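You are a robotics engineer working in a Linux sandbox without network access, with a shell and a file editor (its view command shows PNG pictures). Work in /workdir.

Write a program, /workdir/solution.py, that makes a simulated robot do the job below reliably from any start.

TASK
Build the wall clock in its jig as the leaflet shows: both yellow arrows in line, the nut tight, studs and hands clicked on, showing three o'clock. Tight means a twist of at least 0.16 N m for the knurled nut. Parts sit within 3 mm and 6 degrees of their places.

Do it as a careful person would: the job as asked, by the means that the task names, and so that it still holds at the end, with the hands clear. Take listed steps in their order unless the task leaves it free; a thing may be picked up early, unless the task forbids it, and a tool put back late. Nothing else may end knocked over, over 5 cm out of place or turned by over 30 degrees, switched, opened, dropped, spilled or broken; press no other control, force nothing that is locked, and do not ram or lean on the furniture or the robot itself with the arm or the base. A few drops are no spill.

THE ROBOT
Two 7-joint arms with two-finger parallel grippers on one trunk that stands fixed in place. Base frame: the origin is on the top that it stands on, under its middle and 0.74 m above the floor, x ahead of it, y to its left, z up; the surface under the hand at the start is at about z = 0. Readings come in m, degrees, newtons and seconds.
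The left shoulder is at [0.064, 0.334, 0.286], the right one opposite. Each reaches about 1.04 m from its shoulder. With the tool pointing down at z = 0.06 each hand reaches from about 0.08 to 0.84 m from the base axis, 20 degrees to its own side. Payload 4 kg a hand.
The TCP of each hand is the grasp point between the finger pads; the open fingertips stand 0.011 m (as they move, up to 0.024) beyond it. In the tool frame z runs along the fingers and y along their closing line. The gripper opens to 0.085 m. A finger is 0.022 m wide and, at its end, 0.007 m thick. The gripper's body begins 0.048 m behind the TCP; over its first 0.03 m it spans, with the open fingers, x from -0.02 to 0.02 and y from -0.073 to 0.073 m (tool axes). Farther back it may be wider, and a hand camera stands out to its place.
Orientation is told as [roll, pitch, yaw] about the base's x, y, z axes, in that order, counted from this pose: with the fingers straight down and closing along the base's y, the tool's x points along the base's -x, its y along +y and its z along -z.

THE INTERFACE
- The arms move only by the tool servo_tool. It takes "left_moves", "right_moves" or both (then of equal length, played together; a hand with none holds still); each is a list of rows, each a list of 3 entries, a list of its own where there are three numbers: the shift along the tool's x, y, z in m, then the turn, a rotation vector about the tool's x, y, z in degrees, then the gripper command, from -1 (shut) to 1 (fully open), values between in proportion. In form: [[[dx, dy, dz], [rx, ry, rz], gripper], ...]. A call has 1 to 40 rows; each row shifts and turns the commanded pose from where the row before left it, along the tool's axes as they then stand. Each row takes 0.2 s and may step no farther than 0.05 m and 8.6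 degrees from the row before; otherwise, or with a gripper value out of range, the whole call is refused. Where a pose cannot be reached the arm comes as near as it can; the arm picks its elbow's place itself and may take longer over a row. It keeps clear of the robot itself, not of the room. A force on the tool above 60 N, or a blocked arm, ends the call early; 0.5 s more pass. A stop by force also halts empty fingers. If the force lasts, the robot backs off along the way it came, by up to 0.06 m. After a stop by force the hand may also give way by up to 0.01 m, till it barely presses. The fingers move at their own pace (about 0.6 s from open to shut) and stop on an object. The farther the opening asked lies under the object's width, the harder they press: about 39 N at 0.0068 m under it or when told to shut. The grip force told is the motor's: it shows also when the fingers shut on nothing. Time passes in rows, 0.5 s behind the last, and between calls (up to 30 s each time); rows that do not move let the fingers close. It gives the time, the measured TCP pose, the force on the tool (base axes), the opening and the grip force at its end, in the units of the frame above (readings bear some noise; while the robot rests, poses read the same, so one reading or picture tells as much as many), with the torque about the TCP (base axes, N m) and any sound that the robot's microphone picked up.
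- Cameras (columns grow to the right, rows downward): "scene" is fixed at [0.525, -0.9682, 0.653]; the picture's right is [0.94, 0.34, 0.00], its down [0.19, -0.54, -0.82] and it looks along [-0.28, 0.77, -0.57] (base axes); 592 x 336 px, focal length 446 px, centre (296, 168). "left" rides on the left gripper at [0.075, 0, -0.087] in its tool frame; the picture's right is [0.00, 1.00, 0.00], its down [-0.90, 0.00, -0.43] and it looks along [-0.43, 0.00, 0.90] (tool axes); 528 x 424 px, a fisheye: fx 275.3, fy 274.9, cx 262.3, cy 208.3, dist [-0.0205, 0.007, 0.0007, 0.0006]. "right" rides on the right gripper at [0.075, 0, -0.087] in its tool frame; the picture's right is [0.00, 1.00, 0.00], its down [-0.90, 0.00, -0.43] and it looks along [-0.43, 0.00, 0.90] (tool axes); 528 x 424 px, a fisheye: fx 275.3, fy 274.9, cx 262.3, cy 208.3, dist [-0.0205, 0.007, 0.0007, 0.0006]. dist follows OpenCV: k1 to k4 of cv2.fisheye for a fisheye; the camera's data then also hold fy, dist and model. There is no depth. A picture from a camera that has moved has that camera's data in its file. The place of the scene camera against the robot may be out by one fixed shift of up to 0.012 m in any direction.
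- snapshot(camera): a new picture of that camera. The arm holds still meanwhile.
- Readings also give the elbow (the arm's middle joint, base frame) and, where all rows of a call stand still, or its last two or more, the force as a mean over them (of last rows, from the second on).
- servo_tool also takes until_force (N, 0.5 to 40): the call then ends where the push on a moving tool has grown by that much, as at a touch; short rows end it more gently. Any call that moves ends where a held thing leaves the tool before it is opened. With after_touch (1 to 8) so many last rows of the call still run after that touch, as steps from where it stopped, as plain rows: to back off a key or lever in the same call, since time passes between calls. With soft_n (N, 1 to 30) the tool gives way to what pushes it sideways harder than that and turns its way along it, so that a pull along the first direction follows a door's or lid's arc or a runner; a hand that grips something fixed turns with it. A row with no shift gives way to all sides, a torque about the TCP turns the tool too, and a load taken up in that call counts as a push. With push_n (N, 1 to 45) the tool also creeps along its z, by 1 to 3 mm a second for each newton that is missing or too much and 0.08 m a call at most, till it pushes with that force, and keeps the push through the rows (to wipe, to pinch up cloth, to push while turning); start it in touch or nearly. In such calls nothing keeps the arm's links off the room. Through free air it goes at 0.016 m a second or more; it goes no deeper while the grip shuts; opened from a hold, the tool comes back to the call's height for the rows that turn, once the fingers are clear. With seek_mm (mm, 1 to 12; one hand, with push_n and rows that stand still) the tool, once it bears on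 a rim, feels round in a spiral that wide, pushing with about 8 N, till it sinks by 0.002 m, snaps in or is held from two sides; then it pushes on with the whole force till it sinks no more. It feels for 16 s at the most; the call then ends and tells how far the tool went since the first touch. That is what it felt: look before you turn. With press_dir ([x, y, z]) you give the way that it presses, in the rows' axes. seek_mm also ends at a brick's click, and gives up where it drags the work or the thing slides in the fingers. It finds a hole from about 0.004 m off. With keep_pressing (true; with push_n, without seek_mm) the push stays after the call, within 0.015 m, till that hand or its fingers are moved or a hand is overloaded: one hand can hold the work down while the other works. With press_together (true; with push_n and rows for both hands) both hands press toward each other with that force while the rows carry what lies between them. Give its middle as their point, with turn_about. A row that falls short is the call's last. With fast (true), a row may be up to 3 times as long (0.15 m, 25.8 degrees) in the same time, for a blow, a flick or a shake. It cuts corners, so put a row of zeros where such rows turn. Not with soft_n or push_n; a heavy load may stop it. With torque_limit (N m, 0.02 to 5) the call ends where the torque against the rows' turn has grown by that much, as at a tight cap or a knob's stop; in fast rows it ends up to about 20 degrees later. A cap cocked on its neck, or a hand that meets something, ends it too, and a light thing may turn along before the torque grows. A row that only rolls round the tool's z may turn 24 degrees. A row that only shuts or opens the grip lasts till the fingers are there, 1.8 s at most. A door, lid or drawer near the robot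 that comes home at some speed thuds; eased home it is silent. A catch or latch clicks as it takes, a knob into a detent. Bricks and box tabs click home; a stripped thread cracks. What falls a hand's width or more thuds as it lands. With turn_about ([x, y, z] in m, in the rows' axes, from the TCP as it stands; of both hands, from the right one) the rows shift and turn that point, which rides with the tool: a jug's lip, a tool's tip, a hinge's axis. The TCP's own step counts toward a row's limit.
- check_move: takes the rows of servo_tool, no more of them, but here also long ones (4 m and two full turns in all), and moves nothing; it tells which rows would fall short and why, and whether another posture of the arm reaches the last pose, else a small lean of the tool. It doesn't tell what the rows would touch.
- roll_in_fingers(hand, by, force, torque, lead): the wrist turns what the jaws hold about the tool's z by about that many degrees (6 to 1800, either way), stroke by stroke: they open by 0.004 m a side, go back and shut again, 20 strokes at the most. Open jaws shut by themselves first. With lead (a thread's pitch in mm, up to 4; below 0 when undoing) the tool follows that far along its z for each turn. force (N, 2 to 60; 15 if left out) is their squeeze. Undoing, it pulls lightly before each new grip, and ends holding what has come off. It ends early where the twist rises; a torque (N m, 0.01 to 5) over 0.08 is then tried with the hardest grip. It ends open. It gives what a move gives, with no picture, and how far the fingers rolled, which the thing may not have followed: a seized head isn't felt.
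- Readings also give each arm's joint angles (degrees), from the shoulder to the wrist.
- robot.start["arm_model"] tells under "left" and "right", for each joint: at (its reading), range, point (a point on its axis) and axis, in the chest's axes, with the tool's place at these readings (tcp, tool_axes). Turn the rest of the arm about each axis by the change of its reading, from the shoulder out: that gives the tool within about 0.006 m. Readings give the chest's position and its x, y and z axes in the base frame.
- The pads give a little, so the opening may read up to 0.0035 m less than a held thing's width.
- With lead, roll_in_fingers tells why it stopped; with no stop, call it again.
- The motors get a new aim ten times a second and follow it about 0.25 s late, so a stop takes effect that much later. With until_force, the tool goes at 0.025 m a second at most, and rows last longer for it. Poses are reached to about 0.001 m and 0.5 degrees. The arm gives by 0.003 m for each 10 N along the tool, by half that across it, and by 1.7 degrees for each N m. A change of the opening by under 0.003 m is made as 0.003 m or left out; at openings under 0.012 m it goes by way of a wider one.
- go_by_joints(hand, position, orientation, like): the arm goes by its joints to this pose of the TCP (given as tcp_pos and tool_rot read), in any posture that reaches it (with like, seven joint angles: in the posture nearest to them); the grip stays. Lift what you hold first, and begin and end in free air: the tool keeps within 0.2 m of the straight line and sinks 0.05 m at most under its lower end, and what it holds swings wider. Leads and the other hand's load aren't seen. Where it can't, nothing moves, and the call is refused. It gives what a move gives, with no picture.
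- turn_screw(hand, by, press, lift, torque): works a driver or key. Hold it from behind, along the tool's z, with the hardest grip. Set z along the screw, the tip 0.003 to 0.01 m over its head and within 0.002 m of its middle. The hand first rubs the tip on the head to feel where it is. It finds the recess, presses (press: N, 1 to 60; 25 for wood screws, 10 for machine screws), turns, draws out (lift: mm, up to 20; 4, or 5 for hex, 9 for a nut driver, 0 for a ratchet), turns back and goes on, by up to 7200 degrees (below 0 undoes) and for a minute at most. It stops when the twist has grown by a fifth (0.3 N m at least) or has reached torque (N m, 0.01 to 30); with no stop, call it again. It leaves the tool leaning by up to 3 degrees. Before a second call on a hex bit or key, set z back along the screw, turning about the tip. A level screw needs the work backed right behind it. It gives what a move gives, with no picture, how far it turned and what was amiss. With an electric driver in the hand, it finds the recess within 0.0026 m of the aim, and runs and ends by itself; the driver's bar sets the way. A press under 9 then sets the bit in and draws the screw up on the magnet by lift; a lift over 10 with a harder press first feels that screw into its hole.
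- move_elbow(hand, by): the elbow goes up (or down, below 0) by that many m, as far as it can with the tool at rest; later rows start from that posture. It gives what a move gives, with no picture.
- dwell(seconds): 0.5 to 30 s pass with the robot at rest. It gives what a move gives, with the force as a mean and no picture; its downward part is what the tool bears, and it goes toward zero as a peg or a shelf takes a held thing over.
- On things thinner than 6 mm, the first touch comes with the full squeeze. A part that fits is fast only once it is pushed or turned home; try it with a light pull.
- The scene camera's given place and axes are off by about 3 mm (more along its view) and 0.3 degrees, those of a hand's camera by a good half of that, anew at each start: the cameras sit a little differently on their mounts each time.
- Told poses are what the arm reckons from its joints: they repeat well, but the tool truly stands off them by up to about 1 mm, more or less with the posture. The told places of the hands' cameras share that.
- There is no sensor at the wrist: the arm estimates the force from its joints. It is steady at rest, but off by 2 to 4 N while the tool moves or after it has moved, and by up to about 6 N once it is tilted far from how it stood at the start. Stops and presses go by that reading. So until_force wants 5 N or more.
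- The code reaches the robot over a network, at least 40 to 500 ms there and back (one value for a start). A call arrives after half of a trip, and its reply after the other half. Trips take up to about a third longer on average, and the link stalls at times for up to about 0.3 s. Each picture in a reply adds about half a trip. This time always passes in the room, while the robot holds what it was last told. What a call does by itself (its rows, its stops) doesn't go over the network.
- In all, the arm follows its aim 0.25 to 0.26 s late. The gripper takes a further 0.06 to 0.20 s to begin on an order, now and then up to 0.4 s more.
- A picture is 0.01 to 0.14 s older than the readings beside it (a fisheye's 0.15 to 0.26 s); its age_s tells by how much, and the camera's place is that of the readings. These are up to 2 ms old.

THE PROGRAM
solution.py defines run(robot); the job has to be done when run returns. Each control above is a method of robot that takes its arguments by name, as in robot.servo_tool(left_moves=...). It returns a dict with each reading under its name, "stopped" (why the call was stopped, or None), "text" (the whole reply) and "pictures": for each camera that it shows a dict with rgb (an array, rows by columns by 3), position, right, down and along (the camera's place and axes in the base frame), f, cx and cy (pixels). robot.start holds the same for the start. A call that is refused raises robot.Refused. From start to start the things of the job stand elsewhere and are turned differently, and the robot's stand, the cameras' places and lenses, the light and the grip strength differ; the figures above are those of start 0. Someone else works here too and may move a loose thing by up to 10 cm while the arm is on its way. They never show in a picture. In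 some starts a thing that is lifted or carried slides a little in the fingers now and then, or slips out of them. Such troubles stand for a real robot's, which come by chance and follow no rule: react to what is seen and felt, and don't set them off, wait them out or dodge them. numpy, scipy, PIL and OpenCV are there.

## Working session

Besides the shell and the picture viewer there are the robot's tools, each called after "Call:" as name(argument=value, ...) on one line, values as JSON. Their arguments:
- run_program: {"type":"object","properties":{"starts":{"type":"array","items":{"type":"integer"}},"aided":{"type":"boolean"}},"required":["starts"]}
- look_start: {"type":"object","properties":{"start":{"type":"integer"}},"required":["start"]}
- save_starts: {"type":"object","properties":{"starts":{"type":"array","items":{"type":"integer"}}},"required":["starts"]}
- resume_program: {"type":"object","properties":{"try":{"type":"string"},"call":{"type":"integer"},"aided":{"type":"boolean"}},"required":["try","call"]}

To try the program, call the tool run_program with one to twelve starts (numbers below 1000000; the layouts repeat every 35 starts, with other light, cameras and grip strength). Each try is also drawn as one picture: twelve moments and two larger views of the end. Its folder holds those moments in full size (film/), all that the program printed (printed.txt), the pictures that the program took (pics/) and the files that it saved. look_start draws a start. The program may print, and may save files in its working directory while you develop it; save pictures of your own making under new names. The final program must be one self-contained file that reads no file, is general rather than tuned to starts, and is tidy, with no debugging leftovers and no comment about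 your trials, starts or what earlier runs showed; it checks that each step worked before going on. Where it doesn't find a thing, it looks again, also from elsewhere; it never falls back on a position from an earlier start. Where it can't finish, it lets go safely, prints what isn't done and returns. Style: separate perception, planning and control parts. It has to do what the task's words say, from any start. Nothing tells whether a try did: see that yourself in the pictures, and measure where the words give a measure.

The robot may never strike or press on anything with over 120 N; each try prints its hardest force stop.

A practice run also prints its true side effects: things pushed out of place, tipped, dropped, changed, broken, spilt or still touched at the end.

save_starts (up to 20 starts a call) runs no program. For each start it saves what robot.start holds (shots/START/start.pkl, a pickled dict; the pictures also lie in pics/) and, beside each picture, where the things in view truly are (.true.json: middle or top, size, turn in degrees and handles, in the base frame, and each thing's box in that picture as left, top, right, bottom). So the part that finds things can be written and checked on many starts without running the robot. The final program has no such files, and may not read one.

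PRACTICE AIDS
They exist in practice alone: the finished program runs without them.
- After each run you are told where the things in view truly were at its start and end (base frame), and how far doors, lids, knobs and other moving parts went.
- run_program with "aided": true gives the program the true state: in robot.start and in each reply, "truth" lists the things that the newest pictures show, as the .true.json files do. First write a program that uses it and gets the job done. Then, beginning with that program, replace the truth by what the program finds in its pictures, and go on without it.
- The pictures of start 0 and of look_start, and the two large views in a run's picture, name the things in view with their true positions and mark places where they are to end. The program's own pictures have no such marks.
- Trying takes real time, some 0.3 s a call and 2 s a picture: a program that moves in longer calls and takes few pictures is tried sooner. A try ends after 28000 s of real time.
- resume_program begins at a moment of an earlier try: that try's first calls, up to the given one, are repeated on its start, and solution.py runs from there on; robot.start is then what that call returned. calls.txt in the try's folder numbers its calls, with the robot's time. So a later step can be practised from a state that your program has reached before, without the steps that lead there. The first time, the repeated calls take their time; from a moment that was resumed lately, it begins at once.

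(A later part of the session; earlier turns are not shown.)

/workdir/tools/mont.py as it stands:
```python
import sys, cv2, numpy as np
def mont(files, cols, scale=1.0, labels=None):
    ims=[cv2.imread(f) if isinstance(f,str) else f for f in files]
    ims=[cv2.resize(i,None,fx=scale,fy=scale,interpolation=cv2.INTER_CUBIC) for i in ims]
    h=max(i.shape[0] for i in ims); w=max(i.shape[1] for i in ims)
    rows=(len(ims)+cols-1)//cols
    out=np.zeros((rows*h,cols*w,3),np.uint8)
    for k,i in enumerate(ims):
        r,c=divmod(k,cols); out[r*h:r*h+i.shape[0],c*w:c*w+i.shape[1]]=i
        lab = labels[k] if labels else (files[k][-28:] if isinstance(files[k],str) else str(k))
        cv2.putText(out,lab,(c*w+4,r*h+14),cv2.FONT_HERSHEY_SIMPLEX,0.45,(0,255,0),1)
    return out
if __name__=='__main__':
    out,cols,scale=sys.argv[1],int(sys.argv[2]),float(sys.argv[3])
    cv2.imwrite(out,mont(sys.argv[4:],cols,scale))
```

```bash
cd /workdir; ls runs | tail -15; for s in 141 142 158 161 146 148 152 157 160 163 166 171; do echo "=== $s"; grep -a '^!!' runs/034_start$s/log.txt | cut -c1-140 | uniq -c | tail -14; done
```

```text
032_start115
032_start116
033_start0
034_start141
034_start142
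034_start146
034_start148
034_start152
034_start157
034_start158
034_start160
034_start161
034_start163
034_start166
034_start171
=== 141
      1 !! Setback: the knurled nut isn't where it was. (call 320)
      1 !! Setback: the stud at 2 isn't felt down on its seat. (call 541)
      1 !! Setback: the white stud isn't where it was. (call 652)
      1 !! Setback: the white stud isn't where it was. (call 781)
      1 !! The clock is built. (call 1057)
      1 !! END 2675.1 cpu 318.637397204 MB 173
=== 142
      1 !! Setback: the disc doesn't sit right yet. (call 308)
      1 !! Setback: the left arm didn't get through: stopped (left hand): the held thing left the tool; the commanded pose is now the measured one. 
      1 !! Setback: the white stud isn't where it was. (call 847)
      1 !! Setback: the left arm didn't get through: stopped in row 1 (left hand): the held thing left the tool; the commanded pose is now the measu
      1 !! Setback: the white stud isn't where it was. (call 886)
      1 !! Setback: the left arm fell short. (call 902)
      1 !! Setback: the minute hand doesn't show on the shaft. (call 1082)
      1 !! The clock is built. (call 1086)
      1 !! END 2230.5 cpu 400.045393145 MB 180
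=== 158
      1 !! Setback: the movement isn't where it was. (call 219)
      1 !! Setback: the right arm fell short. (call 346)
      1 !! Setback: the gold stud isn't where it was. (call 515)
      1 !! Setback: the gold stud isn't where it was. (call 648)
      1 !! The clock is built. (call 1269)
      1 !! END 2998.2 cpu 360.341641163 MB 189
=== 161
      1 !! Setback: the fingers missed the white stud. (call 589)
      1 !! Setback: the right arm didn't get through: stopped in row 12 (right hand): the held thing left the tool; the commanded pose is now the me
      1 !! Setback: the stud at 10 doesn't show on its seat. (call 839)
      1 !! Setback: the right arm didn't get through: stopped (right hand): the held thing left the tool; the commanded pose is now the measured one
      1 !! The clock is built. (call 1175)
      1 !! END 2655.3 cpu 431.570723031 MB 199
=== 146
      1 !! Setback: the white stud isn't where it was. (call 160)
      1 !! Setback: the fingers missed the white stud. (call 178)
      1 !! Setback: something is in the way at the white stud. (call 221)
      1 !! Setback: the right arm didn't get through: stopped in row 4 (right hand): the held thing left the tool; the commanded pose is now the mea
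      1 !! Setback: the fingers missed the white stud. (call 895)
      1 !! Setback: the white stud isn't where it was. (call 1114)
      1 !! ABORT time
      1 !! END 3101.9 cpu 554.114340779 MB 190
=== 148
      1 !! Setback: the fingers missed the gold stud. (call 274)
      1 !! Setback: something is in the way at the gold stud. (call 449)
      1 !! Setback: the left arm didn't get through: stopped in row 6 (left hand): the held thing left the tool; the commanded pose is now the measu
      1 !! Setback: no gold stud is in sight. (call 649)
      1 !! Setback: no gold stud is in sight. (call 765)
      1 !! ABORT repeated
      1 !! END 1714.6 cpu 371.539667771 MB 203
=== 152
      1 !! Setback: the disc doesn't sit right yet. (call 252)
      1 !! Setback: the fingers missed the white stud. (call 452)
      1 !! Setback: the white stud can't be put down as it is held. (call 762)
      1 !! Setback: the left arm didn't get through: stopped in row 5 (left hand): the held thing left the tool; the commanded pose is now the measu
      1 !! Setback: the fingers missed the white stud. (call 993)
      1 !! Setback: no hand gets at the white stud. (call 1000)
      1 !! Setback: no hand gets at the white stud. (call 1007)
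      1 !! Setback: no hand gets at the white stud. (call 1014)
      1 !! Setback: no hand gets at the white stud. (call 1021)
      1 !! Setback: no hand gets at the white stud. (call 1028)
      1 !! ABORT repeated
      1 !! END 2358.4 cpu 552.975809722 MB 170
=== 157
      1 !! Setback: the steel washer isn't felt down on its seat. (call 364)
      1 !! Setback: the stud at 9 doesn't show on its seat. (call 498)
      1 !! Setback: the right arm didn't get through: stopped in row 15 (right hand): the held thing left the tool; the commanded pose is now the me
      1 !! Setback: the left arm fell short. (call 652)
      1 !! Giving up: too many tries. (call 1145)
      1 !! Not done: hour hand, minute hand (call 1147)
      1 !! END 2285.6 cpu 347.788213502 MB 175
=== 160
      1 !! Setback: the left arm fell short. (call 604)
      1 !! Setback: something is in the way at the hour hand. (call 879)
      1 !! Setback: something is in the way at the hour hand. (call 895)
      1 !! Setback: something is in the way at the hour hand. (call 922)
      1 !! Setback: something is in the way at the hour hand. (call 938)
      1 !! Setback: something is in the way at the hour hand. (call 952)
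      1 !! ABORT repeated
      1 !! END 2059.1 cpu 310.728012186 MB 183
=== 163
      1 !! Setback: the fingers missed the rubber washer. (call 247)
      1 !! Setback: the fingers missed the rubber washer. (call 263)
      1 !! Setback: the white stud isn't where it was. (call 825)
      1 !! Giving up: too many tries. (call 1268)
      1 !! Not done: hour hand, minute hand (call 1271)
      1 !! END 2804.7 cpu 375.898872188 MB 203
=== 166
      1 !! Setback: the right arm didn't get through: stopped in row 5 (right hand): the held thing left the tool; the commanded pose is now the mea
      1 !! Setback: the nut doesn't get tight. (call 363)
      1 !! Setback: no knurled nut is in sight. (call 537)
      1 !! Setback: no knurled nut is in sight. (call 612)
      1 !! ABORT repeated
      1 !! END 1444.3 cpu 153.47644214 MB 178
=== 171
      1 !! Setback: the left arm didn't get through: stopped in row 2 (left hand): the held thing left the tool; the commanded pose is now the measu
      1 !! Setback: the left arm fell short. (call 208)
      1 !! Setback: the left arm fell short. (call 227)
      1 !! Setback: the left arm fell short. (call 245)
      1 !! Setback: the left arm fell short. (call 266)
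      1 !! Setback: the left arm fell short. (call 270)
      1 !! ABORT repeated
      1 !! END 661.1 cpu 128.81189884 MB 179
```

```bash
cd /workdir; wc -l src/*; cat tools/ev.sh tools/lg.sh; cat exp/dev.py
```

```text
   272 src/10_geometry.py
   204 src/20_models.py
   173 src/30_camera.py
   269 src/40_finding.py
   287 src/50_scene.py
   323 src/60_kinematics.py
   484 src/65_grasps.py
   180 src/70_control.py
   135 src/80_crew.py
   152 src/82_search.py
   405 src/85_handling.py
   102 src/90_job.py
  2986 total
#!/bin/bash
# ev.sh run [from-line-pattern] [n] [width]: events without the raw calls
grep -v '^ ' /workdir/runs/$1/log.txt | sed -E 's/ cpu [0-9.]+$//; s/ +/ /g; s/\[ /[/g' | awk -v p="${2:-.}" '$0~p{on=1} on' | head -${3:-60} | cut -c1-${4:-190}
#!/bin/bash
# lg.sh run [from-call]: short log
awk -v from="${2:-0}" '/^  #/{split($1,a,"#"); on=(a[2]+0>=from)} on||from==0{print}' /workdir/runs/$1/log.txt | grep -v 'snapshot' | sed -E "s/(left|right) joints allow a turn about the tool's z of: \[[^]]*\]( \| )?//g; s/ q=\[[^]]*\]//g; s/stopped in row ([0-9]+) \((left|right) hand\): the force on the tool changed by as much as was asked; the commanded pose now lies on the row's line, as far along as the tool got/STOP\1/g; s/servo_tool //; s/ +/ /g" | grep -v -E '^ TEXT ?(STOP[0-9]*)?$' | cut -c1-${3:-330}
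_job_run = run
def things_true(rec):
    t = rec.last_truth or []
    return t.get('things', t) if isinstance(t, dict) else t
def jl(scene, p): return np.round(scene.jig.local(p) * 1000, 1)
def desc(scene, part): return f"{part.kind.name}@{jl(scene, part.pose.p)} tilt {part.pose.tilt:.0f} yaw {wrap((heading(part.pose.axis) if part.kind.spins else part.pose.yaw) - scene.jig.yaw):.1f} tr {part.trust:.2f}"
def state_of(job):
    sc = job.scene; P = lambda p: (p.p, p.R); names = {id(v): k for k, v in globals().items() if isinstance(v, (Shape, Kind))}
    return dict(jig=P(sc.jig), leaflet=P(sc.room[1][1]), fixtures=[(names[id(s)], P(p)) for s, p in sc.fixtures],
                loose=[(names[id(p.kind)], P(p.pose), p.trust, p.measured) for p in sc.loose], built=[(names[id(p.kind)], P(p.pose)) for p in sc.built],
                mounts=[P(a.mount) for a in (job.crew.left, job.crew.right)], todo=len(job.todo), active=job.crew.active.hand,
                parked=[a.hand for a in job.crew.parked], joints=[a.joints for a in (job.crew.left, job.crew.right)], call=job.crew.rig.robot.n)
def trace(cls, name, before=None, after=None):
    f = getattr(cls, name)
    def g(*a, **k):
        if before: say(before(*a, **k))
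        t = time.process_time(); r = f(*a, **k)
        if after: say(after(r, *a, **k), f'cpu {time.process_time() - t:.1f}')
        return r
    setattr(cls, name, g)
JOB = []
def _ckpt(job, seat):
    pickle.dump(state_of(job), open(f'state{job.crew.rig.robot.n:04d}.pkl', 'wb'))
    return f"== {seat.name} t={job.crew.rig.readings['time_s']:.0f} call {job.crew.rig.robot.n}"
trace(Job, '_install', _ckpt)
def _save(): pickle.dump(state_of(JOB[0]), open(f'state{JOB[0].crew.rig.robot.n:04d}.pkl', 'wb')); return ''
trace(Job, '_clear_jig', lambda job: _save() + f"== clear t={job.crew.rig.readings['time_s']:.0f} call {job.crew.rig.robot.n}")
trace(GraspPlanner, 'stroke', None, lambda r, s, part: '> stroke ' + (f"{r[0].hand} from {jl(s.scene, r[2].start.p)} way {np.round(s.scene.jig.R.T @ r[2].way * 1000)} open {r[2].opening} press {r[2].press}" if r else 'none'))
trace(Scene, 'find_hand', None, lambda r, s, k, seat, v: f"> hand {v[0].name} {k.name} score {r.score:.2f} yaw {wrap(r.pose.yaw - seat.yaw):.1f}")
trace(Handler, '_straighten', None, lambda r, *a: f"> straighten {r}")
trace(Handler, 'carry_out', lambda s, t: _save() + f"> move {desc(s.scene, t.part)} -> {t.goal.name if isinstance(t.goal, Seat) else 'rest ' + str(t.goal.tilt)} {t.arm.hand} cost {t.cost:.1f} slant {t.grasp.slant:.0f} spare {t.grasp.spare * 1000:.1f} w {t.grasp.grip.width * 1000:.1f}")
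trace(Handler, 'shove', lambda s, part: _save() + f"> shove {desc(s.scene, part)}", lambda r, s, part: f"> shoved {r}")
trace(Handler, 'finish', lambda s, seat, part: f"> finish {desc(s.scene, part)}")
trace(Scene, 'confirm', None, lambda r, s, part, v: f"> confirm {v.name} {r} {desc(s, part)}")
trace(Scene, 'refit_clock', None, lambda r, s, v, *a: f"> refit {v.name} {r} {desc(s, s.base)}")
trace(Scene, 'find_on_seat', None, lambda r, s, k, seat, v: f"> onseat {[x.name for x in v]} {k.name} score {r.score:.2f} off {np.round(seat.local(r.pose.p) * 1000, 1)} yaw {wrap(r.pose.yaw - seat.yaw):.1f}")
trace(Scene, 'take_stock', None, lambda r, s, vs, place, rad, hints: f"> stock {[v.name for v in vs]} at {jl(s, place)}: {[f'{h.kind.name[:4]} {h.trust:.2f}' for h in hints]} " + '; '.join(desc(s, p) for p in s.loose if apart(p.middle, place) < rad + 0.02))
trace(Finder, '_search', lambda s, kind, place, spared: f"> search {kind.name} missing {s.scene.missing(kind)} spared {spared}")
trace(Finder, 'take_inventory', None, lambda r, s: '> inventory ' + ' '.join(f"{k.name}:{len(s.scene.lying(k))}" for k in SMALL_KINDS + [DISC_KIND]) + f" fixtures {len(s.scene.fixtures)}")
trace(DiscCarrier, '_see', None, lambda r, s, guess: f"> disc seen {jl(s.scene, r.p)} yaw {wrap(r.yaw - s.scene.jig.yaw):.1f} tilt {r.tilt:.1f} guess {jl(s.scene, guess.p)}")
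_ml = measure_load
def measure_load(view, load):
    f = _ml(view, load); say(f"> load {view.name} {load.kind.name} score {f.score:.2f} shift {np.round((f.pose.p - load.pose.p) * 1000, 1)} turn {np.round(turn_vector(f.pose.R @ load.pose.R.T), 1)}"); return f
_init = Job.__init__
def _job_init(s, robot): _init(s, robot); JOB.append(s)
Job.__init__ = _job_init
SAID = collections.Counter()
class Abort(Exception): pass
def print(*a):
    say('!!', *a, f"(call {JOB[0].crew.rig.robot.n})"); key = a, len(JOB[0].todo); SAID[key] += 1
    if SAID[key] >= (2 if 'in sight' in a[0] else 5): raise Abort('repeated')
_call = Rig.call
def call(s, control, **k):
    if s.readings['time_s'] > TIME_CAP and not SAID['cap']: SAID['cap'] = 1; raise Abort('time')
    return _call(s, control, **k)
Rig.call = call
TIME_CAP = 3100
def run(robot):
    rec = Rec(robot)
    try: _job_run(rec)
    except Abort as e: say('!! ABORT', e)
    except Exception: say('!! CRASH', traceback.format_exc())
    job = JOB[0]; say('!! END', job.crew.rig.readings['time_s'], 'cpu', time.process_time(), 'MB', __import__('resource').getrusage(0).ru_maxrss // 1024)
    try: job.crew.look_at(job.scene.jig.p + Z * 0.095, (0.2, 0.24))
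    except Exception as e: say('no last look', e)
```

```bash
cd /workdir; cat src/85_handling.py
```

```text
# ======================================================================================
# Control: handling parts
# ======================================================================================

def heard_snap(reply):
    return "snap" in reply["text"] or "click" in reply["text"]


class Handler:
    """Takes a part with one hand, and sets it down or puts it into the clock."""

    PUSH, OVERTRAVEL = 18.0, 0.018
    PECKS = [(0.0, 0.0), (1.0, 0.0), (-1.0, 0.0), (0.0, 1.0), (0.0, -1.0), (2.0, 0.0), (-2.0, 0.0)]
    PRESS_OPENINGS = {RUBBER_KIND: 0.014, STEEL_KIND: 0.014, NUT_KIND: 0.014, HOUR_KIND: 0.008, MINUTE_KIND: 0.008}
    NUT_TWIST, NUT_PITCH = 0.25, 1.0
    HAND_TOLERANCE = 2.2

    def __init__(self, crew):
        self.crew, self.scene, self.rig = crew, crew.scene, crew.rig
        self.planner = GraspPlanner(crew)
        self.spins = itertools.cycle((0.0, 0.0, 100.0))

    def carry_out(self, transfer):
        """Takes a part and brings it to its goal. A grasp that fails isn't liked again."""
        self.planner.failed.append(transfer.part.pose @ transfer.grasp.tool)
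        self._pick(transfer)
        if isinstance(transfer.goal, Seat):
            self._put_in(transfer.arm, transfer.goal)
        else:
            self._set_down(transfer.arm, [transfer.goal])
        self.planner.failed.pop()

    def shove(self, part):
        """Moves a part that no hand can take a little way aside; tells whether there was a way to do so."""
        plan = self.planner.stroke(part)
        if plan is None:
            return False
        arm, posture, (start, way, opening, press) = plan
        self.planner.failed.append(start)
        arm.set_grip(opening)
        self.crew.go(arm, posture, [start, start.shifted(way)])
        part.measured = False
        arm.feel(start.raised(-3 * press), step=2 * MM)
        if arm.pose.p[2] - start.p[2] < 2.5 * MM:
            arm.move([arm.aim.raised(-press), arm.aim.raised(-press).shifted(way)], 2 * MM, until_force=10.0)
        clear = arm.aim.raised(3 * press).shifted(-unit(way) * 1.5 * MM)
        arm.glide(clear, clear.raised(STAND_OFF))
        return True

    def _pick(self, transfer):
        arm, part, grasp = transfer.arm, transfer.part, transfer.grasp
        arm.set_grip(grasp.opening)
        self.crew.go(arm, transfer.posture, [part.pose @ grasp.tool, (part.pose @ grasp.tool).raised(LIFT)])
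        if not self.scene.confirm(part, self.crew.look(arm)):
            raise Setback(f"the {part.kind.name} isn't where it was")
        tool = part.pose @ grasp.tool
        part.measured = False
        pads = part.pose.apply(grasp.pad_corners())
        grounded = (pads[:, 2] - self.scene.ground(pads)).min() < 1.5 * MM
        arm.glide(backed(tool, STAND_OFF))
        arm.feel(tool.raised(1.5 * MM * grounded), 8.0)
        if (tool.p - arm.pose.p) @ tool.axis > (2.5 + 1.5 * grounded) * MM:
            arm.glide(backed(tool, STAND_OFF))
            raise Setback(f"something is in the way at the {part.kind.name}")
        if grounded:
            arm.feel(tool.raised(-3.5 * MM), step=MM)
        arm.set_grip(grasp.grip.clench)
        if not arm.holds(grasp.grip):
            self._let_go(arm, grasp)
            raise Setback(f"the fingers missed the {part.kind.name}")
        arm.load = Load(part.kind, grasp, arm.pose.inverse() @ part.pose)
        self.scene.loose.remove(part)
        arm.glide(arm.aim.raised(LIFT))

    def _let_go(self, arm, grasp):
        """Opens the fingers and draws the hand back."""
        arm.set_grip(grasp.opening)
        arm.load = None
        arm.glide(backed(arm.aim, 0.02), backed(arm.aim, 0.02).raised(0.025))

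    def _landings(self, arm, goal):
        """A few ways to a goal with the load; of rests, first those from which it can be taken further."""
        def useful(tool):
            return goal.tilt == TOPPLING or self.planner.can_go_on(Part(arm.load.kind, tool @ arm.load.pose))

        query = self.crew.planner(arm), goal, arm.load.grasp, arm.joints
        preferred = self.planner.landings(*query, useful) if isinstance(goal, Rest) else []
        return itertools.islice(itertools.chain(preferred, self.planner.landings(*query)), 8)

    def _bring(self, arm, goals):
        """Takes the load to above the first goal that can be reached; gives the tool's pose at that goal."""
        for _, posture, tool in (landing for goal in goals for landing in self._landings(arm, goal)):
            try:
                self.crew.go(arm, posture, [tool])
            except NoWay:
                continue
            if not arm.is_laden:
                raise Setback(f"the {arm.load.kind.name} slipped out of the fingers")
            return tool
        raise Setback(f"the {arm.load.kind.name} can't be put down as it is held")

    def _set_down(self, arm, rests):
        tool, load = self._bring(arm, rests), arm.load
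        arm.glide(tool.raised(0.009))
        arm.feel(tool.raised(-0.005), 5.0, MM)
        self.scene.loose.append(Part(load.kind, arm.pose @ load.pose, measured=False))
        self.scene.last_stops.append(self.scene.loose[-1].middle)
        self._let_go(arm, load.grasp)

    def _take_aim(self, arm, seat):
        """The tool's pose that puts the load on its seat, by a picture of both."""
        load, view = arm.load, self.crew.look(arm)
        fit = measure_load(view, load)
        if fit.score > 0.8 * load.kind.least_score:
            load.place(fit.pose)
        held = arm.pose @ load.pose
        if self.scene.built and not self.scene.refit_clock(view, [(load.kind.shape, held)]):
            raise Setback("the clock doesn't show in its jig")
        if not (arm.holds(load.grasp.grip) and seat.suits(load.grasp)):
            raise Setback(f"the {load.kind.name} has slid in the fingers")
        place = find_hole(view, seat.pose, [(load.kind.shape, held)]) if load.kind in STUD_KINDS else seat.pose.p
        target = Pose(place, shortest_turn(held.axis, Z) @ held.R) if load.kind.spins else seat.pose
        return target @ load.pose.inverse()

    def _put_in(self, arm, seat):
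        """Puts the load on its seat and notes it as built in."""
        self._bring(arm, [seat])
        drive = self._click_in if seat.clicks else self._lower
        for _ in range(3):
            tool = self._take_aim(arm, seat)
            arm.glide(tool.raised(seat.hover), tool.raised(seat.clearance))
            outcome = drive(arm, seat, tool)
            if outcome is not None:
                break
            arm.glide(tool.raised(seat.hover))
        else:
            raise Setback(f"the {seat.name} doesn't go onto its seat")
        grasp, arm.load = arm.load.grasp, None
        part = Part(seat.kind, arm.pose @ grasp.tool.inverse(), measured=False)
        self.scene.loose.append(part)
        if seat.kind is NUT_KIND and outcome:
            self._tighten(arm, seat, part)
        else:
            self._let_go(arm, grasp)
            self._check(arm, seat, part, outcome)

    def _lower(self, arm, seat, tool):
        """Lowers the load, trying beside a spot that blocks it. Tells whether it went on smoothly; None if not at all."""
        goal = tool.raised(seat.drop(arm.load.grasp) if seat.kind in WASHER_KINDS else -4 * MM)
        for peck in self.PECKS:
            aside = arm.pose.R @ np.r_[peck, 0.0] * [MM, MM, 0.0]
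            if any(peck):
                arm.glide(arm.aim.raised(0.002), tool.shifted(aside).raised(arm.aim.p[2] + 0.002 - tool.p[2]))
            touched = arm.feel(goal.shifted(aside), step=(1 if seat.kind is NUT_KIND else 2) * MM)
            held = arm.holds(arm.load.grasp.grip)
            height = arm.pose.p[2] - tool.p[2]
            if not held or not touched or height < seat.catch:
                return held and height < seat.catch
        return None

    def _click_in(self, arm, seat, tool):
        """Pushes the load home. Tells whether it clicked; None if it didn't find its way in."""
        arm.feel(tool.raised(-self.OVERTRAVEL), self.PUSH, 2 * MM)
        for _ in range(2):
            if heard_snap(self.rig.readings) or not arm.is_laden:
                break
            arm.glide(arm.pose.raised(0.003))
            arm.seek(self.PUSH, 4 if seat.kind in STUD_KINDS else 3)
        clicked = heard_snap(self.rig.readings)
        return clicked if clicked or arm.pose.p[2] - tool.p[2] < seat.catch else None

    def _build_in(self, part, pose):
        self.scene.loose.remove(part)
        self.scene.built.append(Part(part.kind, pose))

    def _sightings(self, arm, seat, part):
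        """Fits for a part on its seat: from where the arm stands, then from other sides."""
        view = self.crew.look(arm)
        if self.scene.built:
            self.scene.refit_clock(view, [part.body])
        yield self.scene.find_on_seat(seat.kind, seat.pose, [view])
        for spin in (0.0, 120.0):
            views = self.crew.look_at(seat.pose.p, Finder.FROM_NEAR, 0.1, spin=spin)
            for some in (views, views[:1], views[1:]):
                yield self.scene.find_on_seat(seat.kind, seat.pose, some)

    def _check(self, arm, seat, part, felt_right):
        """Notes a part as built in if touch or sight bear that out; presses it home if it stands proud."""
        if felt_right and seat.kind is not MOVEMENT_KIND:
            return self._build_in(part, seat.pose)
        fit = next((fit for fit in self._sightings(arm, seat, part) if fit.score > seat.kind.least_score), None)
        if fit is None:
            raise Setback(f"the {seat.name} doesn't show on its seat")
        if seat.kind is MOVEMENT_KIND:
            self._build_in(part, Pose.level([*fit.pose.p[:2], seat.pose.p[2]], fit.pose.yaw))
        else:
            part.pose = fit.pose
            self.finish(seat, part)

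    def _hover_over(self, place, opening, arms=None, yaw=None):
        """Takes a hand to above a place on the clock, fingers down, with its x along a yaw if given; gives the arm."""
        def moves(arm):
            for side in arm.pose.yaw + np.array([0, 45, -45, 90, -90, 135, -135, 180]) if yaw is None else (yaw, yaw + 180):
                tool = Pose(place + Z * fingertip(opening), tool_down(side))
                yield [tool.raised(0.04), tool.raised(0.015)]

        arm, posture, move = self.crew.easiest(moves, arms, clearance=0.0)
        arm.set_grip(opening)
        self.crew.go(arm, posture, move[1:])
        self.scene.refit_clock(self.crew.look(arm))
        return arm

    def finish(self, seat, part):
        """Brings home a part that already stands on its seat."""
        part.measured = seat.on_shaft
        if seat.kind is NUT_KIND:
            arm = self._hover_over(part.pose.p, 0.035, [self.crew.right])
            self._straddle_nut(arm)
            return self._tighten(arm, seat, part)
        if seat.kind in STUD_KINDS and any(self._straighten(seat, seat.pose.yaw + spin) for spin in (0, 90)):
            return self._build_in(part, seat.pose)
        arm = self._hover_over(part.pose.p + Z * seat.kind.shape.high[2], self.PRESS_OPENINGS.get(seat.kind, 0.0))
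        self._press(arm, seat, part)

    def _grip_on_seat(self, seat, height, yaw):
        """Grips a part that stands on its seat, with the fingertips so high above that; gives the arm."""
        width = GRIPS[seat.kind][0].width
        arm = self._hover_over(seat.pose.p + Z * height, width + 0.01, yaw=yaw)
        tool = Pose(seat.pose.p + Z * (height + fingertip(width)), tool_down(arm.pose.yaw))
        arm.glide(tool.raised(0.03), tool.raised(0.012))
        arm.feel(tool)
        arm.set_grip(0.0)
        return arm

    def _draw_back(self, arm):
        arm.set_grip(arm.opening + 0.01)
        arm.glide(arm.aim.raised(0.04))

    def _straighten(self, seat, yaw):
        """Grips a stud in its hole, which sets it straight between the pads, and pushes it; tells whether it clicked."""
        arm = self._grip_on_seat(seat, 7 * MM, yaw)
        if arm.holds(GRIPS[seat.kind][0]):
            arm.feel(arm.aim.raised(-self.OVERTRAVEL), self.PUSH, 2 * MM)
        clicked = heard_snap(self.rig.readings)
        self._draw_back(arm)
        return clicked

    def set_hand(self, seat):
        """Looks where a hand on the shaft points and turns it by its hub if need be; tells whether it is right."""
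        hand = next(part for part in self.scene.built if part.kind is seat.kind)
        views = self.crew.look_at(seat.pose.apply(X * 0.015), Finder.FROM_NEAR, spin=next(self.spins))
        self.scene.refit_clock(views[0])
        fit = self.scene.find_hand(seat.kind, seat.pose, views)
        if fit.score < 0.7 * seat.kind.least_score:
            raise Setback(f"the {seat.name} doesn't show on the shaft")
        hand.pose, error = Pose.level(seat.pose.p, fit.pose.yaw), wrap(fit.pose.yaw - seat.pose.yaw)
        if abs(error) < self.HAND_TOLERANCE:
            return True
        arm = self._grip_on_seat(seat, 2.5 * MM, hand.pose.yaw)
        if arm.holds(GRIPS[seat.kind][0]):
            arm.move([arm.aim.turned(turn(Z, -error), arm.aim.p)], 0.01)
        self._draw_back(arm)
        return False

    def _press(self, arm, seat, part):
        """Sets the fingertips on a part from above, and notes it as built in if it is then down on its seat."""
        top = seat.kind.shape.high[2] + fingertip(self.PRESS_OPENINGS.get(seat.kind, 0.0))
        home = Pose(seat.pose.p + Z * top, tool_down(arm.pose.yaw))
        arm.glide(home.raised(0.03), home.raised(max(0.0, part.pose.p[2] - seat.pose.p[2]) + 0.008))
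        arm.feel(home.raised(-self.OVERTRAVEL), self.PUSH if seat.clicks else Arm.TOUCH, 1.5 * MM)
        proud = arm.pose.p[2] - home.p[2]
        arm.glide(home.raised(0.04))
        if abs(proud) > 2.5 * MM:
            part.measured = seat.on_shaft and proud > 0
            raise Setback(f"the {seat.name} isn't felt down on its seat")
        self._build_in(part, seat.pose)

    def _straddle_nut(self, arm):
        """Sets the open fingers on either side of the nut, just above the disc."""
        tip = self.scene.base.pose.p + Z * (DISC_THICKNESS + 1.8) * MM
        tool = Pose(tip + Z * fingertip(GRIPS[NUT_KIND][0].width), tool_down(arm.pose.yaw))
        arm.glide(tool.raised(max(0.0, arm.pose.p[2] - tool.p[2])), tool)

    def _tighten(self, arm, seat, part):
        """Runs the nut down its thread until the twist rises, and feels whether it is down."""
        part.pose, part.measured = seat.pose.raised(0.006), True
        for _ in range(10):
            if arm.roll(360, self.NUT_TWIST, self.NUT_PITCH):
                break
            self.scene.refit_clock(self.crew.look(arm), [part.body])
            self._straddle_nut(arm)
        else:
            part.measured = False
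            raise Setback("the nut doesn't get tight")
        arm.glide(arm.pose.raised(0.03))
        arm.set_grip(self.PRESS_OPENINGS[NUT_KIND])
        self.scene.refit_clock(self.crew.look(arm), [part.body])
        self._press(arm, seat, part)

    def recover(self):
        """Gets the hands clear after a setback, and sets down what they still hold."""
        for arm in self.crew.arms():
            if arm.pose.p[2] < 0.15 and arm.feel(arm.aim.raised(0.03), 15.0, 0.01) and arm.is_laden:
                arm.set_grip(min(FULL_OPENING, arm.opening + 0.004))
                arm.move([arm.aim.raised(0.04)], 0.02)
            if arm.load is None:
                continue
            part = Part(arm.load.kind, arm.pose @ arm.load.pose, measured=False)
            if not arm.is_laden:
                arm.set_grip(0.0)
            if arm.is_laden:
                rests = [*ways_to_rest(self.scene, part), Rest(self.scene, part, arm.load.grasp.slant)]
                self._set_down(arm, [rest for rest in rests if rest.lean(arm.load.grasp.tool.R) is not None])
            else:
                part.pose = part.pose.raised(self.scene.ground(part.pose.p[None])[0] + 0.005 - part.pose.p[2])
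                self.scene.loose.append(part)
                arm.load = None


class DiscCarrier:
    """Carries the disc between both hands, for it is wider than the fingers open."""

    def __init__(self, crew):
        self.crew, self.scene, self.rig = crew, crew.scene, crew.rig
        self.straddle = None

    def _play(self, paths, **options):
        """Moves both tools along their paths of poses, in step."""
        moves = {f"{arm.hand}_moves": [arm.rows(a, b, 1)[0] for a, b in zip(path, path[1:])]
                 for arm, path in zip(self.straddle.arms, paths)}
        stopped = self.rig.call("servo_tool", **moves, **options)["stopped"]
        for arm, path in zip(self.straddle.arms, paths):
            arm.note_aim(arm.aim @ path[0].inverse() @ path[-1])
        return stopped

    def _reach(self, disc, gap, rows, **options):
        """Sets the hands at a gap from the rim."""
        return self._play([[arm.aim.toward(tool, share) for share in np.linspace(0, 1, rows + 1)]
                           for arm, tool in zip(self.straddle.arms, self.straddle.tools(disc, gap))], **options)

    def _shift(self, start, goal, step, **options):
        """Moves the held disc from one pose to another; gives where it should now be."""
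        leader = self.straddle.arms[0]
        distance, angle = start.gap(goal)
        way = [start.toward(goal, share) for share in np.linspace(0, 1, min(39, int(max(distance / step, angle / 3))) + 2)]
        holds = [start.inverse() @ arm.pose for arm in self.straddle.arms]
        if self._play([[pose @ hold for pose in way] for hold in holds], **options) and not options:
            raise Setback("the disc met something on its way")
        return leader.pose @ holds[0].inverse()

    def _see(self, guess):
        """The disc's pose in the leader's picture, near a guess."""
        view = self.crew.look(self.straddle.arms[0])
        fit = fit_outline(DISC, guess, [view], (3, 3, 3), (2, 2, 2), reaches=(8, 6, 4, 3, 2, 1.5, 1.5))
        if fit.score < DISC_KIND.least_score or fit.pose.tilt > 6:
            raise Setback("the disc isn't where it should be")
        return fit.pose

    def _approach(self, disc):
        paths = zip(self.straddle.tools(disc.pose, Straddle.BESIDE), self.straddle.tools(disc.pose, Straddle.TIGHT))
        for arm, posture, onward in zip(self.straddle.arms, self.straddle.postures, paths):
            arm.set_grip(Straddle.OPENING)
            self.crew.go(arm, posture, onward, alone=arm is self.straddle.arms[0])
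        disc.pose = self._see(disc.pose)

    def _let_go(self):
        """Parts the hands, raises them and parks one."""
        arms = self.straddle.arms
        outward = unit((arms[0].pose.p - arms[1].pose.p) * [1.0, 1.0, 0.0])
        for out, up, rows in ((0.013, 0.0, 6), (0.0, 0.06, 3), (0.02, 0.0, 1)):
            self._play([[arm.pose.shifted((sense * out * outward + up * Z) * share) for share in np.linspace(0, 1, rows + 1)]
                        for arm, sense in zip(arms, (1, -1))])

    def carry(self, disc, seat):
        """Takes the disc over the shaft and down onto the jig's pegs; notes it as built in if it sits right."""
        self.straddle, goal = plan_straddle(self.crew, disc, seat.pose)
        if self.straddle is None:
            raise Setback("the two hands can't get at the disc")
        leader = self.straddle.arms[0]
        self.scene.refit_clock(self.crew.look_at(goal.p + Z * 0.012, Finder.FROM_NEAR, arms=[leader])[0], [disc.body])
        goal = Pose(seat.pose.p, goal.R)
        disc.measured = False
        try:
            self._approach(disc)
            self._reach(disc.pose.raised(0.022), Straddle.BESIDE, 3)
            if self._reach(disc.pose, Straddle.BESIDE, 8, until_force=8.0):
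                raise Setback("something is in the way beside the disc")
            self._reach(disc.pose, Straddle.TIGHT, 10)
            disc.pose = self._see(disc.pose)
            high = goal.raised(Straddle.CARRY - goal.p[2])
            for stop, step in ((disc.pose.raised(high.p[2] - disc.pose.p[2]), 0.008), (high, 0.012),
                               (goal.raised(0.022), 0.006)):
                disc.pose = self._shift(disc.pose, stop, step)
                disc.pose = self._see(disc.pose)
            disc.pose = self._shift(disc.pose, goal.raised(-0.004), 0.002, until_force=6.0)
        finally:
            if apart(leader.pose.p, self.straddle.arms[1].pose.p) < 2 * (Straddle.TOUCH + 0.015):
                self._let_go()
        disc.pose = self._see(disc.pose)
        if abs(disc.pose.p[2] - seat.pose.p[2]) > 2 * MM or disc.pose.gap(seat.pose)[1] > 3.0:
            raise Setback("the disc doesn't sit right yet")
        self.scene.loose.remove(disc)
        self.scene.built.append(Part(DISC_KIND, Pose.level([*disc.pose.p[:2], DISC_LEVEL * MM], disc.pose.yaw)))
```

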